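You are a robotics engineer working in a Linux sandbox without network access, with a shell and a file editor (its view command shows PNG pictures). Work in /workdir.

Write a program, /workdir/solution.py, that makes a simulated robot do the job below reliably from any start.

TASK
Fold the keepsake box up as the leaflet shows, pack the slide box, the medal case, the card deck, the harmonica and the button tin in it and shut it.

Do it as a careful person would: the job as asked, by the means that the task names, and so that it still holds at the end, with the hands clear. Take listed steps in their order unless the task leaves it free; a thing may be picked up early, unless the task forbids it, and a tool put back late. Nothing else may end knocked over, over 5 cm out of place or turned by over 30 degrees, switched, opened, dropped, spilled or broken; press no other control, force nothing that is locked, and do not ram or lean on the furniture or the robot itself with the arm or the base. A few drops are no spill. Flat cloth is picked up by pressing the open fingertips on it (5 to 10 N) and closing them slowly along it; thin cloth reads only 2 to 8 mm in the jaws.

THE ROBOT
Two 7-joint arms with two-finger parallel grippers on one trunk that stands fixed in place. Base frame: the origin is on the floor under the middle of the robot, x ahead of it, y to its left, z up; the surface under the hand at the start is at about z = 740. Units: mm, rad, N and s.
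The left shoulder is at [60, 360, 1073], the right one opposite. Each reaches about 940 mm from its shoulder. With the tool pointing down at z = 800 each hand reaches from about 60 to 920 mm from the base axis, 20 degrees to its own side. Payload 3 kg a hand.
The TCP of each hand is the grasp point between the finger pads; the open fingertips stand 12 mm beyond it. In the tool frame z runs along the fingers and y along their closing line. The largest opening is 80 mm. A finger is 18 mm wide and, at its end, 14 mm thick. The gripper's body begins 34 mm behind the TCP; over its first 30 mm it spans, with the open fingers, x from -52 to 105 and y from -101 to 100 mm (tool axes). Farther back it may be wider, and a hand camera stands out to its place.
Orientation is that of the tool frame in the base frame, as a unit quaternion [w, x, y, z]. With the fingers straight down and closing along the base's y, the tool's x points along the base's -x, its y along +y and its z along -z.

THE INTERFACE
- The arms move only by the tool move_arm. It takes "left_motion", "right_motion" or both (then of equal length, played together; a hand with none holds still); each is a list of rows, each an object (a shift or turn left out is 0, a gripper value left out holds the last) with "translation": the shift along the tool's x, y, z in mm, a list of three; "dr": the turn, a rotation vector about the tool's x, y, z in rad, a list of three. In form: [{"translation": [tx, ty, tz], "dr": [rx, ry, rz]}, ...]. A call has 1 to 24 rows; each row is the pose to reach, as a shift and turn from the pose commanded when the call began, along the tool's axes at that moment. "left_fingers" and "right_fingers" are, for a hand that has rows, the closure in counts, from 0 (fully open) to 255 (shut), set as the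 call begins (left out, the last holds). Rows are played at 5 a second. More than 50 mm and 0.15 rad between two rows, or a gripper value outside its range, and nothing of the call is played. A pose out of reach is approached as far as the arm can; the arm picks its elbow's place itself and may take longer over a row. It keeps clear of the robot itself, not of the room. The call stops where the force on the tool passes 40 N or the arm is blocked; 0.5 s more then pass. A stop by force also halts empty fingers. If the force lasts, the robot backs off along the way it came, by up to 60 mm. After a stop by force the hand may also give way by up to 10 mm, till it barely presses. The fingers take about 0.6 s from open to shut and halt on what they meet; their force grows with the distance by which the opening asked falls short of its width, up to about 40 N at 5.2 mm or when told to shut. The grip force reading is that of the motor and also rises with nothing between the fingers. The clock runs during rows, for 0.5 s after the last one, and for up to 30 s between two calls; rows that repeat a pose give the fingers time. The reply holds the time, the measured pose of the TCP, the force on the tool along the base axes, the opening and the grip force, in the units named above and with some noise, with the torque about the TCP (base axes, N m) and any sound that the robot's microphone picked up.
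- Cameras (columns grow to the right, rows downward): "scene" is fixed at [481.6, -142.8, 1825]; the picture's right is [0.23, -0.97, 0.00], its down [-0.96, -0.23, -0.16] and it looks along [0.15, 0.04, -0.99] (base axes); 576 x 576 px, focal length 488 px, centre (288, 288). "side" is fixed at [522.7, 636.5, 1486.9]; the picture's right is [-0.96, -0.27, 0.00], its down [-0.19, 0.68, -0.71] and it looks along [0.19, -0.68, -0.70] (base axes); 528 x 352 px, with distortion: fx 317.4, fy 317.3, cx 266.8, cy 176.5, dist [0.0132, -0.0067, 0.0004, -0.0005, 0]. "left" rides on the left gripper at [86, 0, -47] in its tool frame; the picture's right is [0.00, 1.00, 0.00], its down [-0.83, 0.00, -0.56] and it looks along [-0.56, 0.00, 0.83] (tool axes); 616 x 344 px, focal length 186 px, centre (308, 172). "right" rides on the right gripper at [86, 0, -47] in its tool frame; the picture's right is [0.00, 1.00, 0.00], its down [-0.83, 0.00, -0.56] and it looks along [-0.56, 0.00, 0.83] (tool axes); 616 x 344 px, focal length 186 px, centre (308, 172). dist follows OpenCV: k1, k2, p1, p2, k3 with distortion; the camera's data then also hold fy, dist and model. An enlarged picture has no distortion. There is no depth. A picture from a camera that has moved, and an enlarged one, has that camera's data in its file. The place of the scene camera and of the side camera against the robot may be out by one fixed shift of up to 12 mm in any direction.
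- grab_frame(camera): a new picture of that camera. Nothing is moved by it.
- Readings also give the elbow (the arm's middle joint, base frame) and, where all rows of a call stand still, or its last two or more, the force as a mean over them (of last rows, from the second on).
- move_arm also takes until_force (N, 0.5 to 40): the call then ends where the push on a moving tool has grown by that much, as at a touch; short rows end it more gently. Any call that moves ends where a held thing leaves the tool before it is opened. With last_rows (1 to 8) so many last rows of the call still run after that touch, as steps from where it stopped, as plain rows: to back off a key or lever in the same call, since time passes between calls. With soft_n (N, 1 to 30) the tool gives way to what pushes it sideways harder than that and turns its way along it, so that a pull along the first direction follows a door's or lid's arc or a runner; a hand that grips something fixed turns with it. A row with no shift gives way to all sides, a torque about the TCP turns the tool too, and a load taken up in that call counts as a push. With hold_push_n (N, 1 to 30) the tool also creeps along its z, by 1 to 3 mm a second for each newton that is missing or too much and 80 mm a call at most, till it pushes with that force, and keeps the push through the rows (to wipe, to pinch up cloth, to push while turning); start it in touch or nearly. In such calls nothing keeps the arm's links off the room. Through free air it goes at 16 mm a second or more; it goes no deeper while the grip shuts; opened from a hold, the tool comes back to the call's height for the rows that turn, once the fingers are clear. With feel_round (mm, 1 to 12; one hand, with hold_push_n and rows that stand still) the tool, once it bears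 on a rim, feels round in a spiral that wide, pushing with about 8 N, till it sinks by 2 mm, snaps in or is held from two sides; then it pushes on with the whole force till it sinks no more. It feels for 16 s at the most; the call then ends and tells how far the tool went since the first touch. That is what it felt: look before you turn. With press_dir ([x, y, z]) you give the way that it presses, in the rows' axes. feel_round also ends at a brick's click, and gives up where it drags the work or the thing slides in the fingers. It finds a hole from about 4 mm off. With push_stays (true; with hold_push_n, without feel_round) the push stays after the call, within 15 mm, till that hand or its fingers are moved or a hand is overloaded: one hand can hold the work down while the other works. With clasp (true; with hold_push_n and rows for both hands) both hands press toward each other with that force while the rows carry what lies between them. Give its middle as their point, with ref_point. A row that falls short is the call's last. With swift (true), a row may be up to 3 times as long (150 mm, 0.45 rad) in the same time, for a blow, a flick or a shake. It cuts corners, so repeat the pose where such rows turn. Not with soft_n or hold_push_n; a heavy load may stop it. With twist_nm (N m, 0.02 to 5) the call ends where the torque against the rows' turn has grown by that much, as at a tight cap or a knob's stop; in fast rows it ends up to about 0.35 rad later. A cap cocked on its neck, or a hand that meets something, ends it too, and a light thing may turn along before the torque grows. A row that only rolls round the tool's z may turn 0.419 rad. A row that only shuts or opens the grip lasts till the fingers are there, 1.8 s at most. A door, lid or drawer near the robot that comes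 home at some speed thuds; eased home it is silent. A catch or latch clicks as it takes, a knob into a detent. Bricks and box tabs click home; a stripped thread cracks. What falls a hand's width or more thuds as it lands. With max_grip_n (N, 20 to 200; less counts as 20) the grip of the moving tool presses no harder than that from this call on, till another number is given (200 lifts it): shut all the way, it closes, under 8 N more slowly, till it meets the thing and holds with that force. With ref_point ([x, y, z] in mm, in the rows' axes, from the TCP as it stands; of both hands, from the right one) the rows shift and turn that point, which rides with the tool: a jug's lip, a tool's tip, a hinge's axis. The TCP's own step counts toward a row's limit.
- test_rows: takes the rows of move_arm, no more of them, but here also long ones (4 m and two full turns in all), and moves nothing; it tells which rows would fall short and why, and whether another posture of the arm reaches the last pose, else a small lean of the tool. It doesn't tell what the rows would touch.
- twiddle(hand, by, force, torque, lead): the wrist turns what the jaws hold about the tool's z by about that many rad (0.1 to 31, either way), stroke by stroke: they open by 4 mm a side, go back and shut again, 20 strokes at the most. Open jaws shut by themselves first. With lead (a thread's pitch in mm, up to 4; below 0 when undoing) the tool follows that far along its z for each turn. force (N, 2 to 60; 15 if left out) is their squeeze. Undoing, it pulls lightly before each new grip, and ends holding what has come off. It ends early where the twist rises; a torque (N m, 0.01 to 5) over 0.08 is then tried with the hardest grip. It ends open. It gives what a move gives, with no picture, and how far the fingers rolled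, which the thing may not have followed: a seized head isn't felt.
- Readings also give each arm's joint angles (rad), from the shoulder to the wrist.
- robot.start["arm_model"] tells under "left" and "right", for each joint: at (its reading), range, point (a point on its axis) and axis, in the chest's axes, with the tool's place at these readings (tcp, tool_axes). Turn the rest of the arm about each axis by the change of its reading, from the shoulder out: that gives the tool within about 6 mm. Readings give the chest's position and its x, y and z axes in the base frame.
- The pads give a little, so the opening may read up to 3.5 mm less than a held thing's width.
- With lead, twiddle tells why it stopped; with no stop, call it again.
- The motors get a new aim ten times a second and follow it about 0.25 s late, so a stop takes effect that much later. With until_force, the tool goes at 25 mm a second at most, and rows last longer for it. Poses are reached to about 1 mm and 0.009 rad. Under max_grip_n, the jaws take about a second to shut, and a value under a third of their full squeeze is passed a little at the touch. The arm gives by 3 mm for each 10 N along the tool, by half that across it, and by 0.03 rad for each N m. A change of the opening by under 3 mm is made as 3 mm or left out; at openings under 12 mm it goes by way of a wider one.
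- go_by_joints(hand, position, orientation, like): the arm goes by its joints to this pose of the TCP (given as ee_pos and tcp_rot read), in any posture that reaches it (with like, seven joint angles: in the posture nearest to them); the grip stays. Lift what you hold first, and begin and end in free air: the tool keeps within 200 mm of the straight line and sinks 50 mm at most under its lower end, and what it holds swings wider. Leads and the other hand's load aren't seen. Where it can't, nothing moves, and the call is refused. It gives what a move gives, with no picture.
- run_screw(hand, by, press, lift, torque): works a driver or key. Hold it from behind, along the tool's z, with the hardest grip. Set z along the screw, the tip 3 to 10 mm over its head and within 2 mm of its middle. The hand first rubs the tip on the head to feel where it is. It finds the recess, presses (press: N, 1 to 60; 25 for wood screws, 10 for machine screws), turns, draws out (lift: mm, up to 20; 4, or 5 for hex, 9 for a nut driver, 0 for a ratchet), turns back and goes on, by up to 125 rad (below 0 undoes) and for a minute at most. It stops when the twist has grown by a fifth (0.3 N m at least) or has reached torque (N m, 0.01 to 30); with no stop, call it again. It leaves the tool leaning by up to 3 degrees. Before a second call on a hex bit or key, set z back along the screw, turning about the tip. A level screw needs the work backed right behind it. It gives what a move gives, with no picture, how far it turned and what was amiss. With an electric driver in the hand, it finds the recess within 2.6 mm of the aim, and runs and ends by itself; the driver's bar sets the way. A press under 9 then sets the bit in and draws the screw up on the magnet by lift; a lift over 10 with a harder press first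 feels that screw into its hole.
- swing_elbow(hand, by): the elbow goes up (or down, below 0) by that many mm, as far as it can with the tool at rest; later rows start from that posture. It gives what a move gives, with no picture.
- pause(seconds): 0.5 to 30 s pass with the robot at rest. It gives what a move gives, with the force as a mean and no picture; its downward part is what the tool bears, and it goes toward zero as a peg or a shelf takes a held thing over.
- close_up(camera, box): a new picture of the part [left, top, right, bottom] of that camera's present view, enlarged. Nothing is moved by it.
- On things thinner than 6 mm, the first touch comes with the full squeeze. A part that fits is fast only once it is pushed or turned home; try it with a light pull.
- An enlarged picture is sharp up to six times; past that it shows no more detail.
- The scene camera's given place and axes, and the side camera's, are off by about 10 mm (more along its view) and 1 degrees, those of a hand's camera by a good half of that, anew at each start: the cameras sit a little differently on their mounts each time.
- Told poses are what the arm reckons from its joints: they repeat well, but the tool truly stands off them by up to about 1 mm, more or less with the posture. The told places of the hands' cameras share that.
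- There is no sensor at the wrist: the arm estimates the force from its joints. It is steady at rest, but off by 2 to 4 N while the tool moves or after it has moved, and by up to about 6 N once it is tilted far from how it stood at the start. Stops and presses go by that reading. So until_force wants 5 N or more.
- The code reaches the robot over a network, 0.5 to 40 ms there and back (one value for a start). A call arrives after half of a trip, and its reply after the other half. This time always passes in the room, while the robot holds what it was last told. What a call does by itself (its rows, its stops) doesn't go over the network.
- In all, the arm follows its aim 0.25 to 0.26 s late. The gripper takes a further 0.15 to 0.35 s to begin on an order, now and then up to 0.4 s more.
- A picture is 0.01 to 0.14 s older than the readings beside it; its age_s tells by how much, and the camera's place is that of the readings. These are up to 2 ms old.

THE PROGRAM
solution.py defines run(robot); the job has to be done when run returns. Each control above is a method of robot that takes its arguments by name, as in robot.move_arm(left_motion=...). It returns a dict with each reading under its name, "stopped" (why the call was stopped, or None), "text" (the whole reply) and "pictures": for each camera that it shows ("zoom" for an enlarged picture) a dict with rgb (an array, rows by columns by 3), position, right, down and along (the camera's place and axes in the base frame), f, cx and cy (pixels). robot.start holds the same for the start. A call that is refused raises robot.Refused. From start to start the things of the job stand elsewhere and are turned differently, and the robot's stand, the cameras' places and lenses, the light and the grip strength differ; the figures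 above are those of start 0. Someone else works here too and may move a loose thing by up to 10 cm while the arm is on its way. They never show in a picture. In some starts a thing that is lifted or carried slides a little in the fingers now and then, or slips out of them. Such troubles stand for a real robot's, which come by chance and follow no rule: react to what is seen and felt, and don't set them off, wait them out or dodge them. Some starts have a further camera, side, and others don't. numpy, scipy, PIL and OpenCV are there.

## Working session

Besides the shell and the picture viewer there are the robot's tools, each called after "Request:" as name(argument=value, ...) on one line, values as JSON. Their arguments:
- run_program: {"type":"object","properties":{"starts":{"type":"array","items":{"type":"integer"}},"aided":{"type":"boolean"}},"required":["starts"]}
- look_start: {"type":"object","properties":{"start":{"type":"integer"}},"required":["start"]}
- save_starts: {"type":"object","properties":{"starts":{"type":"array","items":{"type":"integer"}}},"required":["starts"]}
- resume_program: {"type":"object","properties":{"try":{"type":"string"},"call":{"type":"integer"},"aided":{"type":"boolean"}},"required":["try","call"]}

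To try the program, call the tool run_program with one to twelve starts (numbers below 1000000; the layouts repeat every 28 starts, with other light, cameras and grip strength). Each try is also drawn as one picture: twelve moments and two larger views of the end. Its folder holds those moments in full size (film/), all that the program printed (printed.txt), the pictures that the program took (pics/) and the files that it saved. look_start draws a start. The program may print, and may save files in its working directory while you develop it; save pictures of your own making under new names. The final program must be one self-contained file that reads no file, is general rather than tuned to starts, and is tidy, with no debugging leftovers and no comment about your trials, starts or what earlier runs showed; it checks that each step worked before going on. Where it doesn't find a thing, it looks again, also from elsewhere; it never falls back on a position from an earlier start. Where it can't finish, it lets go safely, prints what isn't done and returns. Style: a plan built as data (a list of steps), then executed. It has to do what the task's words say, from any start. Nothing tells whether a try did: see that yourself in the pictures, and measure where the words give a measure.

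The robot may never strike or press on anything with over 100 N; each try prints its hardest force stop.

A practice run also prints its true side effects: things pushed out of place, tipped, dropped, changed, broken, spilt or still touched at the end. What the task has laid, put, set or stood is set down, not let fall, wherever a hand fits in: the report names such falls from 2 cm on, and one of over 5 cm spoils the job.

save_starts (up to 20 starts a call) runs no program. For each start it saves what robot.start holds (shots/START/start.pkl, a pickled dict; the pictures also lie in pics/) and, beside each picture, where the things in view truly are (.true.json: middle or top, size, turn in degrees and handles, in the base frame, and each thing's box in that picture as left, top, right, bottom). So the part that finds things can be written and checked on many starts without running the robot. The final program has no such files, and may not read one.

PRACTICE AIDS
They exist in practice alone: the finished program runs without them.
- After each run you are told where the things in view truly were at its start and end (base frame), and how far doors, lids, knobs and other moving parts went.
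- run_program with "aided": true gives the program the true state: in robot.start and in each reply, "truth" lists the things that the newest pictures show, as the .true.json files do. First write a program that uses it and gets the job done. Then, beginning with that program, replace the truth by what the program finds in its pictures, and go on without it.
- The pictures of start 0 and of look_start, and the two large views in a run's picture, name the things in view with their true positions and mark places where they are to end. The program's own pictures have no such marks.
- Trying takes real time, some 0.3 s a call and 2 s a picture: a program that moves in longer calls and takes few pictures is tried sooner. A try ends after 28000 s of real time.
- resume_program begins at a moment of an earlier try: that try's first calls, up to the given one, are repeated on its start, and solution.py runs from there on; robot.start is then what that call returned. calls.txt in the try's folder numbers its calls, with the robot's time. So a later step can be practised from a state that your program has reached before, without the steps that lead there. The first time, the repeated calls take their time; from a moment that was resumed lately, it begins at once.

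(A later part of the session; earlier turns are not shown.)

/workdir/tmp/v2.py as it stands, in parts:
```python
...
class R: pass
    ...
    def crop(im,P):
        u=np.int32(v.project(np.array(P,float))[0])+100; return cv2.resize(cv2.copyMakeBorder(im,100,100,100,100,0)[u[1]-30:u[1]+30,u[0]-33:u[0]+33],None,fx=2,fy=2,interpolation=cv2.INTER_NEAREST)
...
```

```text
truly, parts that move: keepsake box left front ear turns from 90 (shut) to 0 (open) degrees: -0 at the start, -74.8 to 143.3 on the way, 89.6 at the end; keepsake box inner wall turns from 90 (shut) to 0 (open) degrees: 0 at the start, -6.1 to 100.6 on the way, 88.7 at the end; keepsake box wall top turns from 90 (shut) to 0 (open) degrees: -0 at the start, -0.2 to 105 on the way, 90.5 at the end; keepsake box front wall turns from 90 (shut) to 0 (open) degrees: -0 at the start, -0.1 to 90.5 on the way, 89.4 at the end; keepsake box left lid wing turns from 90 (shut) to 0 (open) degrees: 0 at the start, 0 to 158.9 on the way, 92.9 at the end; keepsake box left side turns from 90 (shut) to 0 (open) degrees: 0 at the start, 0 to 161.2 on the way, 89.5 at the end; keepsake box left back ear turns from 90 (shut) to 0 (open) degrees: 0 at the start, -75.2 to 151.5 on the way, 89.4 at the end; keepsake box lid turns from 90 (shut) to 0 (open) degrees: 0 at the start, -2.1 to 93.1 on the way, 93.1 at the end
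The box is folded, packed and shut.

start 304: the program ran to its end; ended at 1732 s after 1244 calls; force stops 2, the hardest at 43 N; side effects: none; picture: runs/110_start304/film.png
truly, at the start (base frame, mm): keepsake box middle [599.0, -123.0, 741.0], turned 8.0 degrees; slide box middle [806.0, 380.0, 750.0], turned 148.0 degrees; keepsake box inside top [599.0, -122.0, 743.0], turned 8.0 degrees; medal case middle [647.0, 330.0, 750.0], turned -35.0 degrees; card deck middle [622.0, -418.0, 749.0], turned -20.0 degrees; harmonica middle [635.0, -576.0, 749.0], turned 5.0 degrees; button tin middle [836.0, -337.0, 750.0], turned -106.0 degrees; keepsake box left lid wing middle [445.0, 120.0, 741.0], turned to 0.0 degrees (shut 90.0, open 0.0); keepsake box left back ear middle [455.0, -11.0, 741.0], turned to 0.0 degrees (shut 90.0, open 0.0); keepsake box lid middle [562.0, 133.0, 741.0], turned to 0.0 degrees (shut 90.0, open 0.0); keepsake box back wall middle [580.0, 7.0, 741.0], turned to -0.0 degrees (shut 90.0, open 0.0); keepsake box lid flap middle [545.0, 254.0, 741.0], turned to 0.0 degrees (shut 90.0, open 0.0); keepsake box left front ear middle [492.0, -273.0, 741.0], turned to -0.0 degrees (shut 90.0, open 0.0); keepsake box left side middle [473.0, -142.0, 741.0], turned to 0.0 degrees (shut 90.0, open 0.0); keepsake box right lid wing middle [678.0, 153.0, 741.0], turned to 0.0 degrees (shut 90.0, open 0.0); keepsake box right back ear middle [706.0, 25.0, 741.0], turned to 0.0 degrees (shut 90.0, open 0.0)
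truly, at the end (base frame, mm): keepsake box middle [621.0, -212.0, 741.0], turned 0.0 degrees; slide box middle [662.0, -248.0, 753.0], turned 90.0 degrees; keepsake box inside top [621.0, -210.0, 743.0], turned 0.0 degrees; medal case middle [664.0, -168.0, 753.0], turned -90.0 degrees; card deck middle [581.0, -246.0, 752.0], turned 0.0 degrees; harmonica middle [588.0, -143.0, 752.0], turned 0.0 degrees; button tin middle [582.0, -187.0, 753.0], turned -16.0 degrees; keepsake box left front ear middle [548.0, -316.0, 767.0], turned to 89.6 degrees (shut 90.0, open 0.0); keepsake box left side middle [519.0, -212.0, 767.0], turned to 89.8 degrees (shut 90.0, open 0.0); keepsake box left lid wing middle [526.0, -208.0, 771.0], turned to 96.1 degrees (shut 90.0, open 0.0); keepsake box wall top middle [621.0, -316.0, 793.0], turned to 90.2 degrees (shut 90.0, open 0.0); keepsake box front wall middle [621.0, -319.0, 767.0], turned to 89.4 degrees (shut 90.0, open 0.0); keepsake box inner wall middle [621.0, -312.0, 767.0], turned to 89.0 degrees (shut 90.0, open 0.0); keepsake box lid flap middle [621.0, -307.0, 768.0], turned to 86.6 degrees (shut 90.0, open 0.0); keepsake box lid middle [621.0, -205.0, 791.0], turned to 93.2 degrees (shut 90.0, open 0.0); keepsake box right front ear middle [693.0, -316.0, 767.0], turned to 89.6 degrees (shut 90.0, open 0.0)
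truly, parts that move: keepsake box left lid wing turns from 90 (shut) to 0 (open) degrees: 0 at the start, 0 to 164.4 on the way, 96.1 at the end; keepsake box left back ear turns from 90 (shut) to 0 (open) degrees: 0 at the start, -78 to 150.8 on the way, 89.5 at the end; keepsake box lid turns from 90 (shut) to 0 (open) degrees: 0 at the start, -2.4 to 93.2 on the way, 93.2 at the end; keepsake box back wall turns from 90 (shut) to 0 (open) degrees: -0 at the start, -0.2 to 90.5 on the way, 87.6 at the end; keepsake box lid flap turns from 90 (shut) to 0 (open) degrees: 0 at the start, 0 to 115.5 on the way, 86.6 at the end; keepsake box left front ear turns from 90 (shut) to 0 (open) degrees: -0 at the start, -77.6 to 144.1 on the way, 89.6 at the end; keepsake box left side turns from 90 (shut) to 0 (open) degrees: 0 at the start, 0 to 162.1 on the way, 89.8 at the end; keepsake box right lid wing turns from 90 (shut) to 0 (open) degrees: 0 at the start, 0 to 162.3 on the way, 95 at the end
The box is folded, packed and shut.

start 305: the program ran to its end; ended at 1734 s after 1283 calls; force stops 1, the hardest at 40 N; side effects: none; picture: runs/110_start305/film.png
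truly, at the start (base frame, mm): keepsake box middle [665.0, 14.0, 741.0], turned 22.0 degrees; slide box middle [756.0, 361.0, 750.0], turned -108.0 degrees; keepsake box inside top [664.0, 15.0, 743.0], turned 22.0 degrees; medal case middle [764.0, 517.0, 750.0], turned -43.0 degrees; card deck middle [513.0, -311.0, 749.0], turned 94.0 degrees; harmonica middle [701.0, -331.0, 749.0], turned -74.0 degrees; button tin middle [860.0, -268.0, 750.0], turned 147.0 degrees; keepsake box left lid wing middle [458.0, 214.0, 741.0], turned to 0.0 degrees (shut 90.0, open 0.0); keepsake box left back ear middle [498.0, 88.0, 741.0], turned to 0.0 degrees (shut 90.0, open 0.0); keepsake box lid middle [568.0, 254.0, 741.0], turned to 0.0 degrees (shut 90.0, open 0.0); keepsake box back wall middle [616.0, 136.0, 741.0], turned to -0.0 degrees (shut 90.0, open 0.0); keepsake box left front ear middle [597.0, -157.0, 741.0], turned to -0.0 degrees (shut 90.0, open 0.0); keepsake box left side middle [547.0, -34.0, 741.0], turned to 0.0 degrees (shut 90.0, open 0.0); keepsake box lid flap middle [522.0, 368.0, 741.0], turned to 0.0 degrees (shut 90.0, open 0.0); keepsake box right lid wing middle [676.0, 301.0, 741.0], turned to 0.0 degrees (shut 90.0, open 0.0); keepsake box right back ear middle [734.0, 183.0, 741.0], turned to 0.0 degrees (shut 90.0, open 0.0)
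truly, at the end (base frame, mm): keepsake box middle [619.0, -206.0, 741.0], turned 0.0 degrees; slide box middle [658.0, -246.0, 753.0], turned 90.0 degrees; keepsake box inside top [619.0, -204.0, 743.0], turned 0.0 degrees; medal case middle [663.0, -164.0, 753.0], turned -90.0 degrees; card deck middle [581.0, -240.0, 752.0], turned 0.0 degrees; harmonica middle [584.0, -136.0, 752.0], turned 0.0 degrees; button tin middle [578.0, -183.0, 753.0], turned -123.0 degrees; keepsake box left front ear middle [547.0, -309.0, 767.0], turned to 89.6 degrees (shut 90.0, open 0.0); keepsake box left side middle [518.0, -206.0, 767.0], turned to 89.8 degrees (shut 90.0, open 0.0); keepsake box left lid wing middle [524.0, -202.0, 771.0], turned to 95.0 degrees (shut 90.0, open 0.0); keepsake box wall top middle [619.0, -309.0, 793.0], turned to 90.5 degrees (shut 90.0, open 0.0); keepsake box front wall middle [619.0, -313.0, 767.0], turned to 89.4 degrees (shut 90.0, open 0.0); keepsake box lid flap middle [619.0, -301.0, 770.0], turned to 86.9 degrees (shut 90.0, open 0.0); keepsake box inner wall middle [619.0, -306.0, 767.0], turned to 88.7 degrees (shut 90.0, open 0.0); keepsake box lid middle [619.0, -199.0, 792.0], turned to 92.8 degrees (shut 90.0, open 0.0); keepsake box right front ear middle [691.0, -309.0, 767.0], turned to 89.6 degrees (shut 90.0, open 0.0)
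truly, parts that move: keepsake box left lid wing turns from 90 (shut) to 0 (open) degrees: 0 at the start, 0 to 163 on the way, 95 at the end; keepsake box left back ear turns from 90 (shut) to 0 (open) degrees: 0 at the start, -75.9 to 149.4 on the way, 89.5 at the end; keepsake box lid turns from 90 (shut) to 0 (open) degrees: 0 at the start, -2.2 to 92.8 on the way, 92.8 at the end; keepsake box back wall turns from 90 (shut) to 0 (open) degrees: -0 at the start, -0.3 to 90.5 on the way, 87.6 at the end; keepsake box left front ear turns from 90 (shut) to 0 (open) degrees: -0 at the start, -75.5 to 143 on the way, 89.6 at the end; keepsake box left side turns from 90 (shut) to 0 (open) degrees: 0 at the start, 0 to 161.4 on the way, 89.8 at the end; keepsake box lid flap turns from 90 (shut) to 0 (open) degrees: 0 at the start, 0 to 104.3 on the way, 86.9 at the end; keepsake box right lid wing turns from 90 (shut) to 0 (open) degrees: 0 at the start, 0 to 164.6 on the way, 96 at the end
The box is folded, packed and shut.

start 306: the program ran to its end; ended at 1670 s after 1285 calls; force stops 3, the hardest at 47 N; side effects: none; picture: runs/110_start306/film.png
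truly, at the start (base frame, mm): keepsake box middle [601.0, -55.0, 741.0], turned -11.0 degrees; slide box middle [854.0, 458.0, 750.0], turned 176.0 degrees; keepsake box inside top [602.0, -53.0, 743.0], turned -11.0 degrees; medal case middle [539.0, 423.0, 750.0], turned 134.0 degrees; card deck middle [542.0, -412.0, 749.0], turned 97.0 degrees; harmonica middle [654.0, -399.0, 749.0], turned -95.0 degrees; button tin middle [859.0, -347.0, 750.0], turned -29.0 degrees; keepsake box inner wall middle [566.0, -241.0, 741.0], turned to 0.0 degrees (shut 90.0, open 0.0); keepsake box wall top middle [571.0, -213.0, 741.0], turned to -0.0 degrees (shut 90.0, open 0.0); keepsake box front wall middle [577.0, -185.0, 741.0], turned to -0.0 degrees (shut 90.0, open 0.0); keepsake box left front ear middle [452.0, -161.0, 741.0], turned to -0.0 degrees (shut 90.0, open 0.0); keepsake box left back ear middle [501.0, 99.0, 741.0], turned to 0.0 degrees (shut 90.0, open 0.0); keepsake box back wall middle [626.0, 75.0, 741.0], turned to -0.0 degrees (shut 90.0, open 0.0); keepsake box left lid wing middle [535.0, 225.0, 741.0], turned to 0.0 degrees (shut 90.0, open 0.0); keepsake box lid middle [649.0, 200.0, 741.0], turned to 0.0 degrees (shut 90.0, open 0.0); keepsake box left side middle [476.0, -31.0, 741.0], turned to 0.0 degrees (shut 90.0, open 0.0)
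truly, at the end (base frame, mm): keepsake box middle [623.0, -208.0, 741.0], turned 0.0 degrees; slide box middle [663.0, -244.0, 753.0], turned 90.0 degrees; keepsake box inside top [623.0, -206.0, 743.0], turned 0.0 degrees; medal case middle [666.0, -162.0, 753.0], turned 90.0 degrees; card deck middle [582.0, -241.0, 752.0], turned 0.0 degrees; harmonica middle [589.0, -137.0, 752.0], turned -180.0 degrees; button tin middle [584.0, -182.0, 753.0], turned 61.0 degrees; keepsake box left front ear middle [551.0, -312.0, 767.0], turned to 89.6 degrees (shut 90.0, open 0.0); keepsake box left side middle [521.0, -209.0, 767.0], turned to 90.0 degrees (shut 90.0, open 0.0); keepsake box left lid wing middle [526.0, -205.0, 771.0], turned to 92.5 degrees (shut 90.0, open 0.0); keepsake box wall top middle [623.0, -311.0, 793.0], turned to 89.5 degrees (shut 90.0, open 0.0); keepsake box front wall middle [623.0, -315.0, 767.0], turned to 89.4 degrees (shut 90.0, open 0.0); keepsake box inner wall middle [623.0, -308.0, 767.0], turned to 89.7 degrees (shut 90.0, open 0.0); keepsake box lid flap middle [623.0, -303.0, 769.0], turned to 86.8 degrees (shut 90.0, open 0.0); keepsake box lid middle [623.0, -201.0, 792.0], turned to 93.0 degrees (shut 90.0, open 0.0); keepsake box right front ear middle [696.0, -311.0, 767.0], turned to 89.6 degrees (shut 90.0, open 0.0)
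truly, parts that move: keepsake box inner wall turns from 90 (shut) to 0 (open) degrees: 0 at the start, -0.1 to 100.5 on the way, 89.7 at the end; keepsake box wall top turns from 90 (shut) to 0 (open) degrees: -0 at the start, -0.2 to 98.1 on the way, 89.5 at the end; keepsake box front wall turns from 90 (shut) to 0 (open) degrees: -0 at the start, -0.1 to 90.5 on the way, 89.4 at the end; keepsake box left front ear turns from 90 (shut) to 0 (open) degrees: -0 at the start, -76.3 to 145.2 on the way, 89.6 at the end; keepsake box left back ear turns from 90 (shut) to 0 (open) degrees: 0 at the start, -76.8 to 150.5 on the way, 89.5 at the end; keepsake box back wall turns from 90 (shut) to 0 (open) degrees: -0 at the start, -0.3 to 90.5 on the way, 87.6 at the end; keepsake box left lid wing turns from 90 (shut) to 0 (open) degrees: 0 at the start, 0 to 158.8 on the way, 92.5 at the end; keepsake box lid turns from 90 (shut) to 0 (open) degrees: 0 at the start, -2.4 to 93 on the way, 93 at the end
The box is folded, packed and shut.

start 307: the program ran to its end; ended at 1627 s after 1268 calls; force stops 2, the hardest at 50 N; side effects: none; picture: runs/110_start307/film.png
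truly, at the start (base frame, mm): keepsake box middle [717.0, 127.0, 741.0], turned -179.0 degrees; slide box middle [672.0, 422.0, 750.0], turned 46.0 degrees; keepsake box inside top [717.0, 125.0, 743.0], turned -179.0 degrees; medal case middle [689.0, 537.0, 750.0], turned -22.0 degrees; card deck middle [821.0, -385.0, 749.0], turned 61.0 degrees; harmonica middle [572.0, -283.0, 749.0], turned 82.0 degrees; button tin middle [693.0, -412.0, 750.0], turned -48.0 degrees; keepsake box right lid wing middle [605.0, -139.0, 741.0], turned to 0.0 degrees (shut 90.0, open 0.0); keepsake box right front ear middle [588.0, 256.0, 741.0], turned to -0.0 degrees (shut 90.0, open 0.0); keepsake box right side middle [590.0, 124.0, 741.0], turned to 0.0 degrees (shut 90.0, open 0.0); keepsake box right back ear middle [593.0, -8.0, 741.0], turned to 0.0 degrees (shut 90.0, open 0.0); keepsake box lid middle [722.0, -133.0, 741.0], turned to 0.0 degrees (shut 90.0, open 0.0); keepsake box front wall middle [715.0, 259.0, 741.0], turned to -0.0 degrees (shut 90.0, open 0.0); keepsake box wall top middle [714.0, 288.0, 741.0], turned to -0.0 degrees (shut 90.0, open 0.0); keepsake box inner wall middle [713.0, 316.0, 741.0], turned to 0.0 degrees (shut 90.0, open 0.0); keepsake box lid flap middle [725.0, -255.0, 741.0], turned to 0.0 degrees (shut 90.0, open 0.0)
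truly, at the end (base frame, mm): keepsake box middle [621.0, 210.0, 741.0], turned -180.0 degrees; slide box middle [661.0, 248.0, 753.0], turned -90.0 degrees; keepsake box inside top [621.0, 209.0, 743.0], turned -180.0 degrees; medal case middle [665.0, 165.0, 753.0], turned -90.0 degrees; card deck middle [583.0, 244.0, 752.0], turned 1.0 degrees; harmonica middle [590.0, 139.0, 752.0], turned 0.0 degrees; button tin middle [579.0, 184.0, 753.0], turned 43.0 degrees; keepsake box right front ear middle [548.0, 313.0, 767.0], turned to 89.6 degrees (shut 90.0, open 0.0); keepsake box right side middle [520.0, 210.0, 767.0], turned to 89.4 degrees (shut 90.0, open 0.0); keepsake box right lid wing middle [526.0, 206.0, 771.0], turned to 95.1 degrees (shut 90.0, open 0.0); keepsake box wall top middle [621.0, 314.0, 793.0], turned to 89.8 degrees (shut 90.0, open 0.0); keepsake box front wall middle [621.0, 317.0, 767.0], turned to 89.4 degrees (shut 90.0, open 0.0); keepsake box inner wall middle [621.0, 310.0, 767.0], turned to 89.4 degrees (shut 90.0, open 0.0); keepsake box lid flap middle [621.0, 305.0, 769.0], turned to 86.6 degrees (shut 90.0, open 0.0); keepsake box lid middle [621.0, 203.0, 791.0], turned to 93.1 degrees (shut 90.0, open 0.0); keepsake box left front ear middle [693.0, 314.0, 767.0], turned to 89.6 degrees (shut 90.0, open 0.0)
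truly, parts that move: keepsake box right lid wing turns from 90 (shut) to 0 (open) degrees: 0 at the start, 0 to 161.1 on the way, 95.1 at the end; keepsake box right front ear turns from 90 (shut) to 0 (open) degrees: -0 at the start, -75.1 to 145.8 on the way, 89.6 at the end; keepsake box right side turns from 90 (shut) to 0 (open) degrees: 0 at the start, 0 to 161.3 on the way, 89.4 at the end; keepsake box right back ear turns from 90 (shut) to 0 (open) degrees: 0 at the start, -75.5 to 150.6 on the way, 89.5 at the end; keepsake box lid turns from 90 (shut) to 0 (open) degrees: 0 at the start, -2.2 to 93.1 on the way, 93.1 at the end; keepsake box front wall turns from 90 (shut) to 0 (open) degrees: -0 at the start, -0.1 to 90.6 on the way, 89.4 at the end; keepsake box wall top turns from 90 (shut) to 0 (open) degrees: -0 at the start, -0.2 to 98.3 on the way, 89.8 at the end; keepsake box inner wall turns from 90 (shut) to 0 (open) degrees: 0 at the start, -0.9 to 106.6 on the way, 89.4 at the end
The box is folded, packed and shut.

start 308: the program ran to its end; ended at 1875 s after 1476 calls; force stops 3, the hardest at 42 N; side effects: none; picture: runs/110_start308/film.png
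truly, at the start (base frame, mm): keepsake box middle [678.0, -171.0, 741.0], turned 12.0 degrees; slide box middle [614.0, 346.0, 750.0], turned 165.0 degrees; keepsake box inside top [678.0, -169.0, 743.0], turned 12.0 degrees; medal case middle [750.0, 326.0, 750.0], turned -110.0 degrees; card deck middle [568.0, -459.0, 749.0], turned -84.0 degrees; harmonica middle [729.0, -497.0, 749.0], turned 48.0 degrees; button tin middle [844.0, -459.0, 750.0], turned 35.0 degrees; keepsake box left front ear middle [581.0, -326.0, 741.0], turned to -0.0 degrees (shut 90.0, open 0.0); keepsake box inner wall middle [717.0, -356.0, 741.0], turned to 0.0 degrees (shut 90.0, open 0.0); keepsake box wall top middle [711.0, -329.0, 741.0], turned to -0.0 degrees (shut 90.0, open 0.0); keepsake box front wall middle [705.0, -300.0, 741.0], turned to -0.0 degrees (shut 90.0, open 0.0); keepsake box left lid wing middle [510.0, 63.0, 741.0], turned to 0.0 degrees (shut 90.0, open 0.0); keepsake box left side middle [554.0, -197.0, 741.0], turned to 0.0 degrees (shut 90.0, open 0.0); keepsake box left back ear middle [527.0, -68.0, 741.0], turned to 0.0 degrees (shut 90.0, open 0.0); keepsake box lid middle [626.0, 83.0, 741.0], turned to 0.0 degrees (shut 90.0, open 0.0); keepsake box lid flap middle [601.0, 203.0, 741.0], turned to 0.0 degrees (shut 90.0, open 0.0)
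truly, at the end (base frame, mm): keepsake box middle [620.0, -209.0, 741.0], turned -1.0 degrees; slide box middle [659.0, -247.0, 753.0], turned 90.0 degrees; keepsake box inside top [620.0, -207.0, 743.0], turned -1.0 degrees; medal case middle [664.0, -166.0, 753.0], turned 90.0 degrees; card deck middle [581.0, -243.0, 752.0], turned 179.0 degrees; harmonica middle [586.0, -137.0, 752.0], turned 0.0 degrees; button tin middle [580.0, -184.0, 753.0], turned 124.0 degrees; keepsake box left front ear middle [546.0, -311.0, 767.0], turned to 89.6 degrees (shut 90.0, open 0.0); keepsake box left side middle [518.0, -208.0, 767.0], turned to 89.3 degrees (shut 90.0, open 0.0); keepsake box left lid wing middle [524.0, -204.0, 772.0], turned to 92.6 degrees (shut 90.0, open 0.0); keepsake box wall top middle [619.0, -312.0, 793.0], turned to 89.4 degrees (shut 90.0, open 0.0); keepsake box front wall middle [618.0, -316.0, 767.0], turned to 89.4 degrees (shut 90.0, open 0.0); keepsake box lid flap middle [619.0, -304.0, 770.0], turned to 87.0 degrees (shut 90.0, open 0.0); keepsake box inner wall middle [619.0, -308.0, 768.0], turned to 89.8 degrees (shut 90.0, open 0.0); keepsake box lid middle [620.0, -202.0, 792.0], turned to 92.7 degrees (shut 90.0, open 0.0); keepsake box right front ear middle [691.0, -313.0, 767.0], turned to 89.6 degrees (shut 90.0, open 0.0)
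truly, parts that move: keepsake box left front ear turns from 90 (shut) to 0 (open) degrees: -0 at the start, -74 to 144.5 on the way, 89.6 at the end; keepsake box inner wall turns from 90 (shut) to 0 (open) degrees: 0 at the start, -6.1 to 100.4 on the way, 89.8 at the end; keepsake box wall top turns from 90 (shut) to 0 (open) degrees: -0 at the start, -0.2 to 102.8 on the way, 89.4 at the end; keepsake box front wall turns from 90 (shut) to 0 (open) degrees: -0 at the start, -0.1 to 90.5 on the way, 89.4 at the end; keepsake box left lid wing turns from 90 (shut) to 0 (open) degrees: 0 at the start, 0 to 159 on the way, 92.6 at the end; keepsake box left side turns from 90 (shut) to 0 (open) degrees: 0 at the start, 0 to 161 on the way, 89.3 at the end; keepsake box left back ear turns from 90 (shut) to 0 (open) degrees: 0 at the start, -74.4 to 151.7 on the way, 89.4 at the end; keepsake box lid turns from 90 (shut) to 0 (open) degrees: 0 at the start, -2.2 to 92.7 on the way, 92.7 at the end
The box is folded, packed and shut.

start 309: the program ran to its end; ended at 1861 s after 1401 calls; force stops 3, the hardest at 43 N; side effects: none; picture: runs/110_start309/film.png
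truly, at the start (base frame, mm): keepsake box middle [689.0, -36.0, 741.0], turned 12.0 degrees; slide box middle [917.0, 278.0, 750.0], turned 58.0 degrees; keepsake box inside top [689.0, -34.0, 743.0], turned 12.0 degrees; medal case middle [760.0, 401.0, 750.0], turned 126.0 degrees; card deck middle [915.0, -325.0, 749.0], turned -56.0 degrees; harmonica middle [703.0, -341.0, 749.0], turned 74.0 degrees; button tin middle [820.0, -409.0, 750.0], turned 87.0 degrees; keepsake box left front ear middle [593.0, -192.0, 741.0], turned to -0.0 degrees (shut 90.0, open 0.0); keepsake box inner wall middle [729.0, -222.0, 741.0], turned to 0.0 degrees (shut 90.0, open 0.0); keepsake box wall top middle [723.0, -194.0, 741.0], turned to -0.0 degrees (shut 90.0, open 0.0); keepsake box front wall middle [717.0, -166.0, 741.0], turned to -0.0 degrees (shut 90.0, open 0.0); keepsake box lid middle [635.0, 217.0, 741.0], turned to 0.0 degrees (shut 90.0, open 0.0); keepsake box left lid wing middle [520.0, 196.0, 741.0], turned to 0.0 degrees (shut 90.0, open 0.0); keepsake box back wall middle [662.0, 93.0, 741.0], turned to -0.0 degrees (shut 90.0, open 0.0); keepsake box left side middle [565.0, -63.0, 741.0], turned to 0.0 degrees (shut 90.0, open 0.0); keepsake box left back ear middle [538.0, 66.0, 741.0], turned to 0.0 degrees (shut 90.0, open 0.0)
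truly, at the end (base frame, mm): keepsake box middle [656.0, -215.0, 741.0], turned -1.0 degrees; slide box middle [697.0, -253.0, 753.0], turned -90.0 degrees; keepsake box inside top [656.0, -213.0, 743.0], turned -1.0 degrees; medal case middle [701.0, -175.0, 753.0], turned -91.0 degrees; card deck middle [616.0, -249.0, 752.0], turned -1.0 degrees; harmonica middle [624.0, -143.0, 752.0], turned -2.0 degrees; button tin middle [617.0, -188.0, 753.0], turned 176.0 degrees; keepsake box left front ear middle [582.0, -317.0, 767.0], turned to 89.6 degrees (shut 90.0, open 0.0); keepsake box left side middle [554.0, -213.0, 767.0], turned to 89.6 degrees (shut 90.0, open 0.0); keepsake box left lid wing middle [560.0, -210.0, 771.0], turned to 93.9 degrees (shut 90.0, open 0.0); keepsake box wall top middle [654.0, -318.0, 793.0], turned to 89.6 degrees (shut 90.0, open 0.0); keepsake box front wall middle [654.0, -322.0, 767.0], turned to 89.4 degrees (shut 90.0, open 0.0); keepsake box inner wall middle [654.0, -315.0, 767.0], turned to 89.6 degrees (shut 90.0, open 0.0); keepsake box lid flap middle [654.0, -310.0, 769.0], turned to 86.8 degrees (shut 90.0, open 0.0); keepsake box lid middle [656.0, -208.0, 792.0], turned to 93.0 degrees (shut 90.0, open 0.0); keepsake box left back ear middle [584.0, -110.0, 767.0], turned to 89.4 degrees (shut 90.0, open 0.0)
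truly, parts that move: keepsake box left front ear turns from 90 (shut) to 0 (open) degrees: -0 at the start, -75.1 to 145.6 on the way, 89.6 at the end; keepsake box inner wall turns from 90 (shut) to 0 (open) degrees: 0 at the start, -5.9 to 104.5 on the way, 89.6 at the end; keepsake box wall top turns from 90 (shut) to 0 (open) degrees: -0 at the start, -0.2 to 102.7 on the way, 89.6 at the end; keepsake box front wall turns from 90 (shut) to 0 (open) degrees: -0 at the start, -0.1 to 90.5 on the way, 89.4 at the end; keepsake box lid turns from 90 (shut) to 0 (open) degrees: 0 at the start, -2.1 to 93 on the way, 93 at the end; keepsake box left lid wing turns from 90 (shut) to 0 (open) degrees: 0 at the start, 0 to 160.8 on the way, 93.9 at the end; keepsake box back wall turns from 90 (shut) to 0 (open) degrees: -0 at the start, -0.2 to 90.5 on the way, 87.6 at the end; keepsake box left side turns from 90 (shut) to 0 (open) degrees: 0 at the start, 0 to 161.3 on the way, 89.6 at the end
The box is folded, packed and shut.
```

```bash
cd /workdir && cmp solution.py sol_110.py && echo same && ls -d runs/110_* && for d in runs/110_*; do echo "== $d"; grep -ci "left the\|held thing\|slip" $d/calls.txt $d/printed.txt; done; head -5 runs/110_start27/calls.txt; cat runs/110_start27/printed.txt | tail -20
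```

```text
same
runs/110_start26
runs/110_start27
runs/110_start300
runs/110_start301
runs/110_start302
runs/110_start303
runs/110_start304
runs/110_start305
runs/110_start306
runs/110_start307
runs/110_start308
runs/110_start309
== runs/110_start26
runs/110_start26/calls.txt:0
runs/110_start26/printed.txt:0
== runs/110_start27
runs/110_start27/calls.txt:0
runs/110_start27/printed.txt:0
== runs/110_start300
runs/110_start300/calls.txt:0
runs/110_start300/printed.txt:0
== runs/110_start301
runs/110_start301/calls.txt:0
runs/110_start301/printed.txt:0
== runs/110_start302
runs/110_start302/calls.txt:0
runs/110_start302/printed.txt:0
== runs/110_start303
runs/110_start303/calls.txt:0
runs/110_start303/printed.txt:0
== runs/110_start304
runs/110_start304/calls.txt:0
runs/110_start304/printed.txt:0
== runs/110_start305
runs/110_start305/calls.txt:0
runs/110_start305/printed.txt:0
== runs/110_start306
runs/110_start306/calls.txt:0
runs/110_start306/printed.txt:0
== runs/110_start307
runs/110_start307/calls.txt:0
runs/110_start307/printed.txt:0
== runs/110_start308
runs/110_start308/calls.txt:0
runs/110_start308/printed.txt:0
== runs/110_start309
runs/110_start309/calls.txt:0
runs/110_start309/printed.txt:0
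1 1.1 s move_arm
2 2.5 s move_arm
3 3.5 s pause
4 3.5 s grab_frame
5 4.6 s pause
The box is folded, packed and shut.
```

View /workdir/runs/110_start27/film.png

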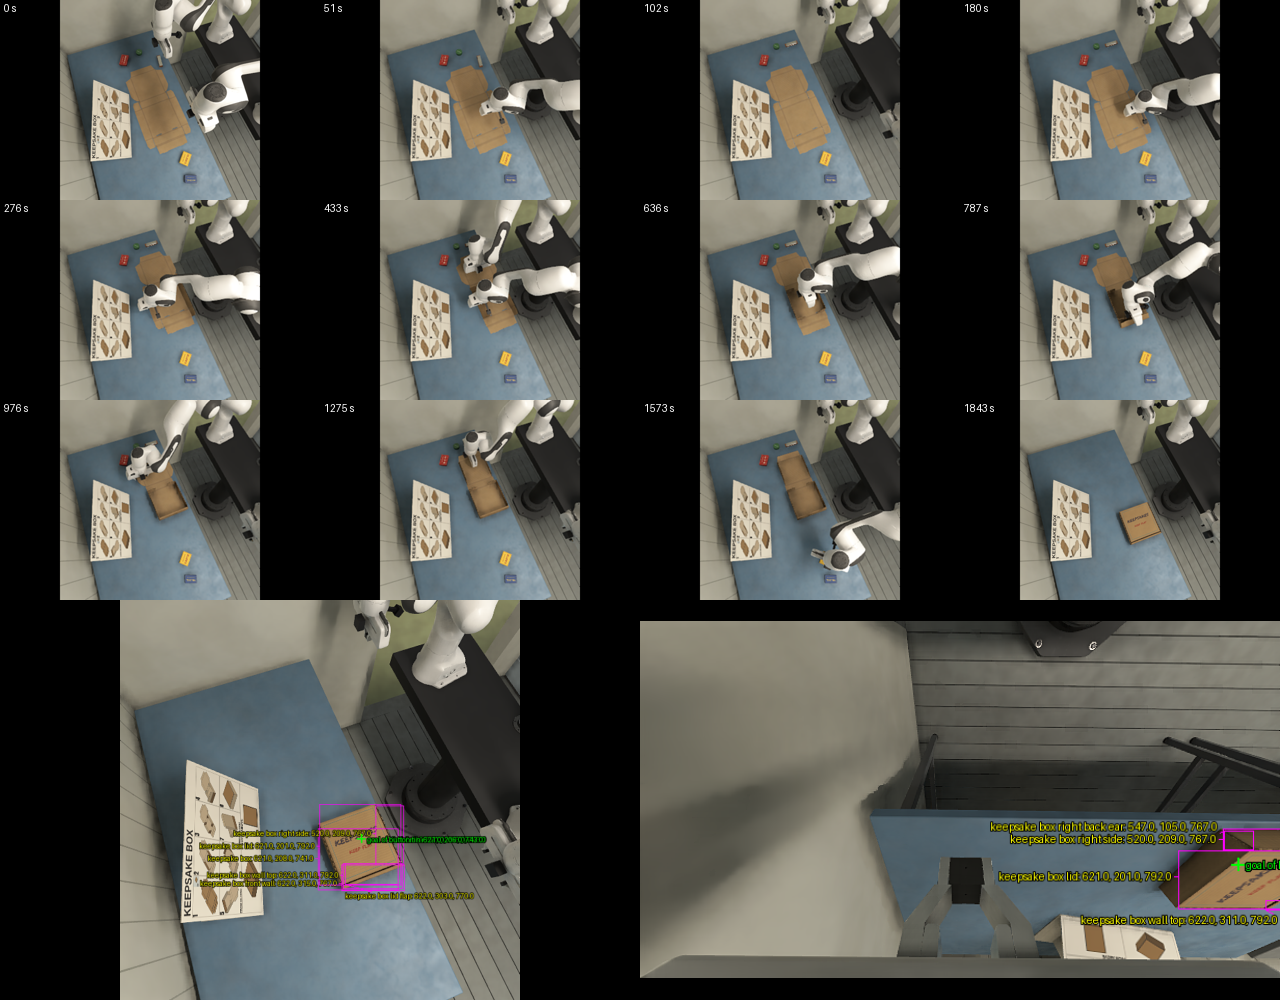

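```bash
cd /workdir && ls runs/110_start27 runs/110_start27/film; awk '{ $1="";$2="";$3=""; print }' runs/110_*/calls.txt | sort | uniq -c | sort -rn | head -20; for d in runs/110_*; do echo "$d: $(tail -1 $d/calls.txt) | $(cat $d/printed.txt | tr '\n' '|')"; done
```

```text
runs/110_start27:
calls.txt
film
film.png
pics
printed.txt
solution.py

runs/110_start27/film:
00_0s.png
01_51s.png
02_102s.png
03_180s.png
04_276s.png
05_433s.png
06_636s.png
07_787s.png
08_976s.png
09_1275s.png
10_1573s.png
11_1843s.png
  11651    move_arm
   2159    pause
   1805    grab_frame
    286    go_by_joints
     36    swing_elbow
runs/110_start26: 1284 1703.3 s go_by_joints | The box is folded, packed and shut.|
runs/110_start27: 1318 1842.9 s go_by_joints | The box is folded, packed and shut.|
runs/110_start300: 1301 1696.8 s go_by_joints | The box is folded, packed and shut.|
runs/110_start301: 1277 1835.1 s go_by_joints | The box is folded, packed and shut.|
runs/110_start302: 1256 1656.5 s go_by_joints | The box is folded, packed and shut.|
runs/110_start303: 1544 1956.8 s go_by_joints | The box is folded, packed and shut.|
runs/110_start304: 1244 1732.3 s go_by_joints | The box is folded, packed and shut.|
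runs/110_start305: 1283 1734.2 s go_by_joints | The box is folded, packed and shut.|
runs/110_start306: 1285 1670.5 s go_by_joints | The box is folded, packed and shut.|
runs/110_start307: 1268 1627.3 s go_by_joints | The box is folded, packed and shut.|
runs/110_start308: 1476 1875.2 s go_by_joints | The box is folded, packed and shut.|
runs/110_start309: 1401 1861.1 s go_by_joints | The box is folded, packed and shut.|
```

```bash
cd /workdir && python3 - <<'E'
from PIL import Image, ImageDraw
import glob
ds=sorted(glob.glob('runs/110_start*'))
W=Image.new('RGB',(4*400,3*400))
for i,d in enumerate(ds):
    im=Image.open(d+'/film.png').convert('RGB')
    fs=sorted(glob.glob(d+'/film/*'))
    print(d,[f.split('/')[-1] for f in fs][-4:])
    c=im.crop((120,600,520,1000))
    ImageDraw.Draw(c).text((4,4),d.split('_')[-1],fill=(255,255,0))
    W.paste(c,((i%4)*400,(i//4)*400))
W.save('ends_110.png')
E
```

```text
runs/110_start26 ['08_921s.png', '09_1135s.png', '10_1397s.png', '11_1703s.png']
runs/110_start27 ['08_976s.png', '09_1275s.png', '10_1573s.png', '11_1843s.png']
runs/110_start300 ['08_928s.png', '09_1141s.png', '10_1403s.png', '11_1697s.png']
runs/110_start301 ['08_943s.png', '09_1220s.png', '10_1505s.png', '11_1835s.png']
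runs/110_start302 ['08_911s.png', '09_1123s.png', '10_1383s.png', '11_1657s.png']
runs/110_start303 ['08_978s.png', '09_1341s.png', '10_1649s.png', '11_1957s.png']
runs/110_start304 ['08_971s.png', '09_1197s.png', '10_1472s.png', '11_1732s.png']
runs/110_start305 ['08_970s.png', '09_1198s.png', '10_1477s.png', '11_1734s.png']
runs/110_start306 ['08_935s.png', '09_1149s.png', '10_1417s.png', '11_1670s.png']
runs/110_start307 ['08_898s.png', '09_1106s.png', '10_1362s.png', '11_1627s.png']
runs/110_start308 ['08_929s.png', '09_1267s.png', '10_1558s.png', '11_1875s.png']
runs/110_start309 ['08_1025s.png', '09_1260s.png', '10_1549s.png', '11_1861s.png']
```

View /workdir/ends_110.png

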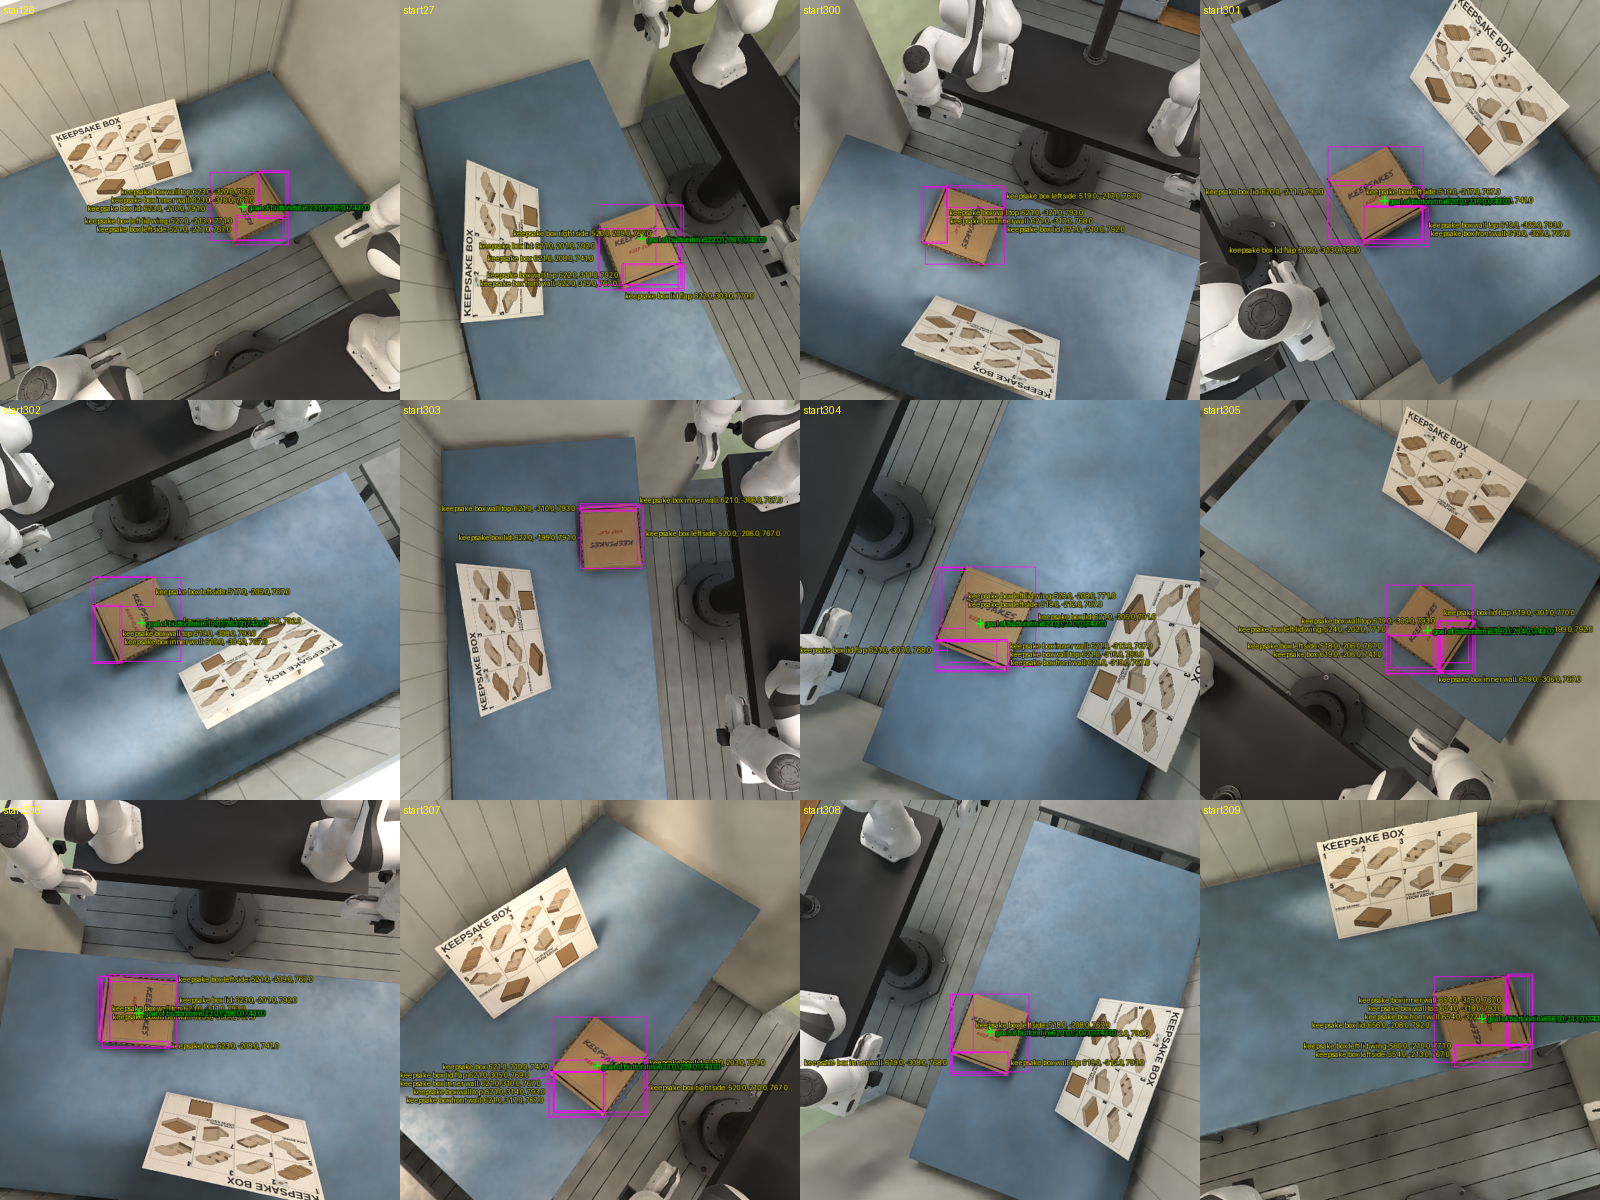

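```bash
cd /workdir && python3 -m py_compile solution.py && grep -n "open(\|truth\|pickle\|imwrite\|\.save(" solution.py | head; grep -n -i "start [0-9]\|trial\|run [0-9]" solution.py | head; sed -n 1,30p solution.py; tail -70 solution.py
```

```text
569:    trials = np.tile(state, (int((high - low) / 4) + 1, 1))
570:    trials[:, INDEX[hinge]] = low + 4 * np.arange(len(trials))
571:    scores = np.array([sum(view.overlap(points) for view in views) for points in map(faces, trials)])
572:    scores -= 0.05 * abs(trials - state).sum(axis=1)
575:    return trials[peaks[np.argsort(-scores[peaks])]]
624:    trials = []
626:        trial = state.copy()
627:        trial[:3] = *(np.median(points, axis=0) - rz(yaw) @ [0, 90, 0])[:2], yaw
628:        trials.append(coarse_pose(views, trial, 40.0, 1))
629:    best = sorted(trials, key=lambda trial: -trial[1])[:4]
"""Fold the keepsake box, pack the five keepsakes in it and shut it.

Lengths are in mm, angles in degrees, forces in N. All is worked out for a blank whose lid
lies to the robot's left; for one that lies the other way round, the room is mirrored.

The blank's own frame has its origin on the table under the middle of the base, x across the
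blank (away from the robot) and y along it, from the front wall to the lid.
"""
from collections import namedtuple
from contextlib import suppress

import cv2
import numpy as np
from scipy.spatial.transform import Rotation

TABLE = 740.0
HANDS = ('left', 'right')
OTHER = {'left': 'right', 'right': 'left'}
SIDE = {'left': 1, 'right': -1}
SHOULDER = {hand: np.array([60.0, 360.0 * SIDE[hand], 1073.0]) for hand in HANDS}
REACH = 775.0                       # from the shoulder, in plan, with the fingers on the table
DOWN = np.diag([-1.0, 1.0, -1.0])   # fingers down, closing along y, camera toward the robot
UP = np.array([0.0, 0.0, 1.0])
TIP = 11.7                          # the fingertips' end, beyond the TCP
FINGER = 13.5                       # a fingertip's thickness
HALF_FINGER = 8.75                  # half its width


class Stopped(Exception):
    """A move ended short of its goal."""
            try:
                if self.held and self.held[0] == hand and self.holds(hand, self.held[1]):
                    name = self.held[1]
                    self.put_down(hand, name, self.places[name])
                if arms.gap(hand) > 1:
                    arms.grip(hand, 80, max_grip_n=200)
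                if hand != self.holder:
                    arms.lift(hand, self.blank.height + 50)
                arms.park(hand)
            except (Stopped, GiveUp, arms.robot.Refused):
                continue
        self.held = self.holder = None

    def stand_clear(self):
        for hand in HANDS:
            self.arms.park(hand)


PLAN = [
    ('find the blank', Job.find_blank),
    ('tune the left camera', Job.tune_camera, 'left'),
    ('tune the right camera', Job.tune_camera, 'right'),
    ('find the keepsakes', Job.survey),
    ('make room', Job.make_room, 120, 600, 630, -30),
    ('raise the near side wall', Job.raise_panel, 'near side', 73, 62),
    ('draw the blank into reach', Job.settle),
    ('raise the far side wall', Job.raise_panel, 'far side', 73, 62),
    ('crease the side walls upright', Job.crease_sides),
    ('fold the back ears in', Job.fold_ears, 'back', 88),
    ('fold the front ears in', Job.fold_ears, 'front', 85),
    ('shift the blank till the wings lie on the table', Job.shift_blank, 150, 600, 700, -30),
    ('crease the inner wall', Job.raise_panel, 'wall top', 66, 52),
    ('raise the front wall', Job.raise_front),
    ('roll the inner wall into its slots', Job.lock_front),
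    ('raise the far wing', Job.raise_panel, 'far wing', 97, 91),
    ('raise the near wing', Job.raise_panel, 'near wing', 97, 91),
    ('raise the flap', Job.raise_panel, 'flap', 58, 48),
    ('draw the box into reach', Job.shift_blank, 150, 600, 655, -30),
    ('crease the back wall', Job.crease_back_wall),
    ('fold the back wall up and open it again', Job.fold_back_wall),
    *[(f'pack the {name}', Job.pack, name) for name in THINGS],
    ('draw the box along', Job.draw_box_along, 112, 620, 660, -205),
    ('raise the back wall and the lid', Job.raise_lid),
    ('bring the lid down and tuck its flap in', Job.tuck_flap),
    ('press the lid shut', Job.press_lid),
    ('take the hands clear', Job.stand_clear),
]


def carry_out(job, action, arguments, tries=3):
    """Do one step; where a move of it is stopped, let go and begin it anew."""
    for _ in range(tries):
        try:
            return action(job, *arguments)
        except Stopped as stop:
            why = stop
            job.let_go()
    raise GiveUp(why)


def run(robot):
    job = Job(robot)
    for number, (_, action, *arguments) in enumerate(PLAN):
        try:
            carry_out(job, action, arguments)
        except (GiveUp, robot.Refused) as why:
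            job.let_go()
            print(f'Gave up: {why}. Not done: ' + '; '.join(step[0] for step in PLAN[number:]))
            return
    print('The box is folded, packed and shut.')
```

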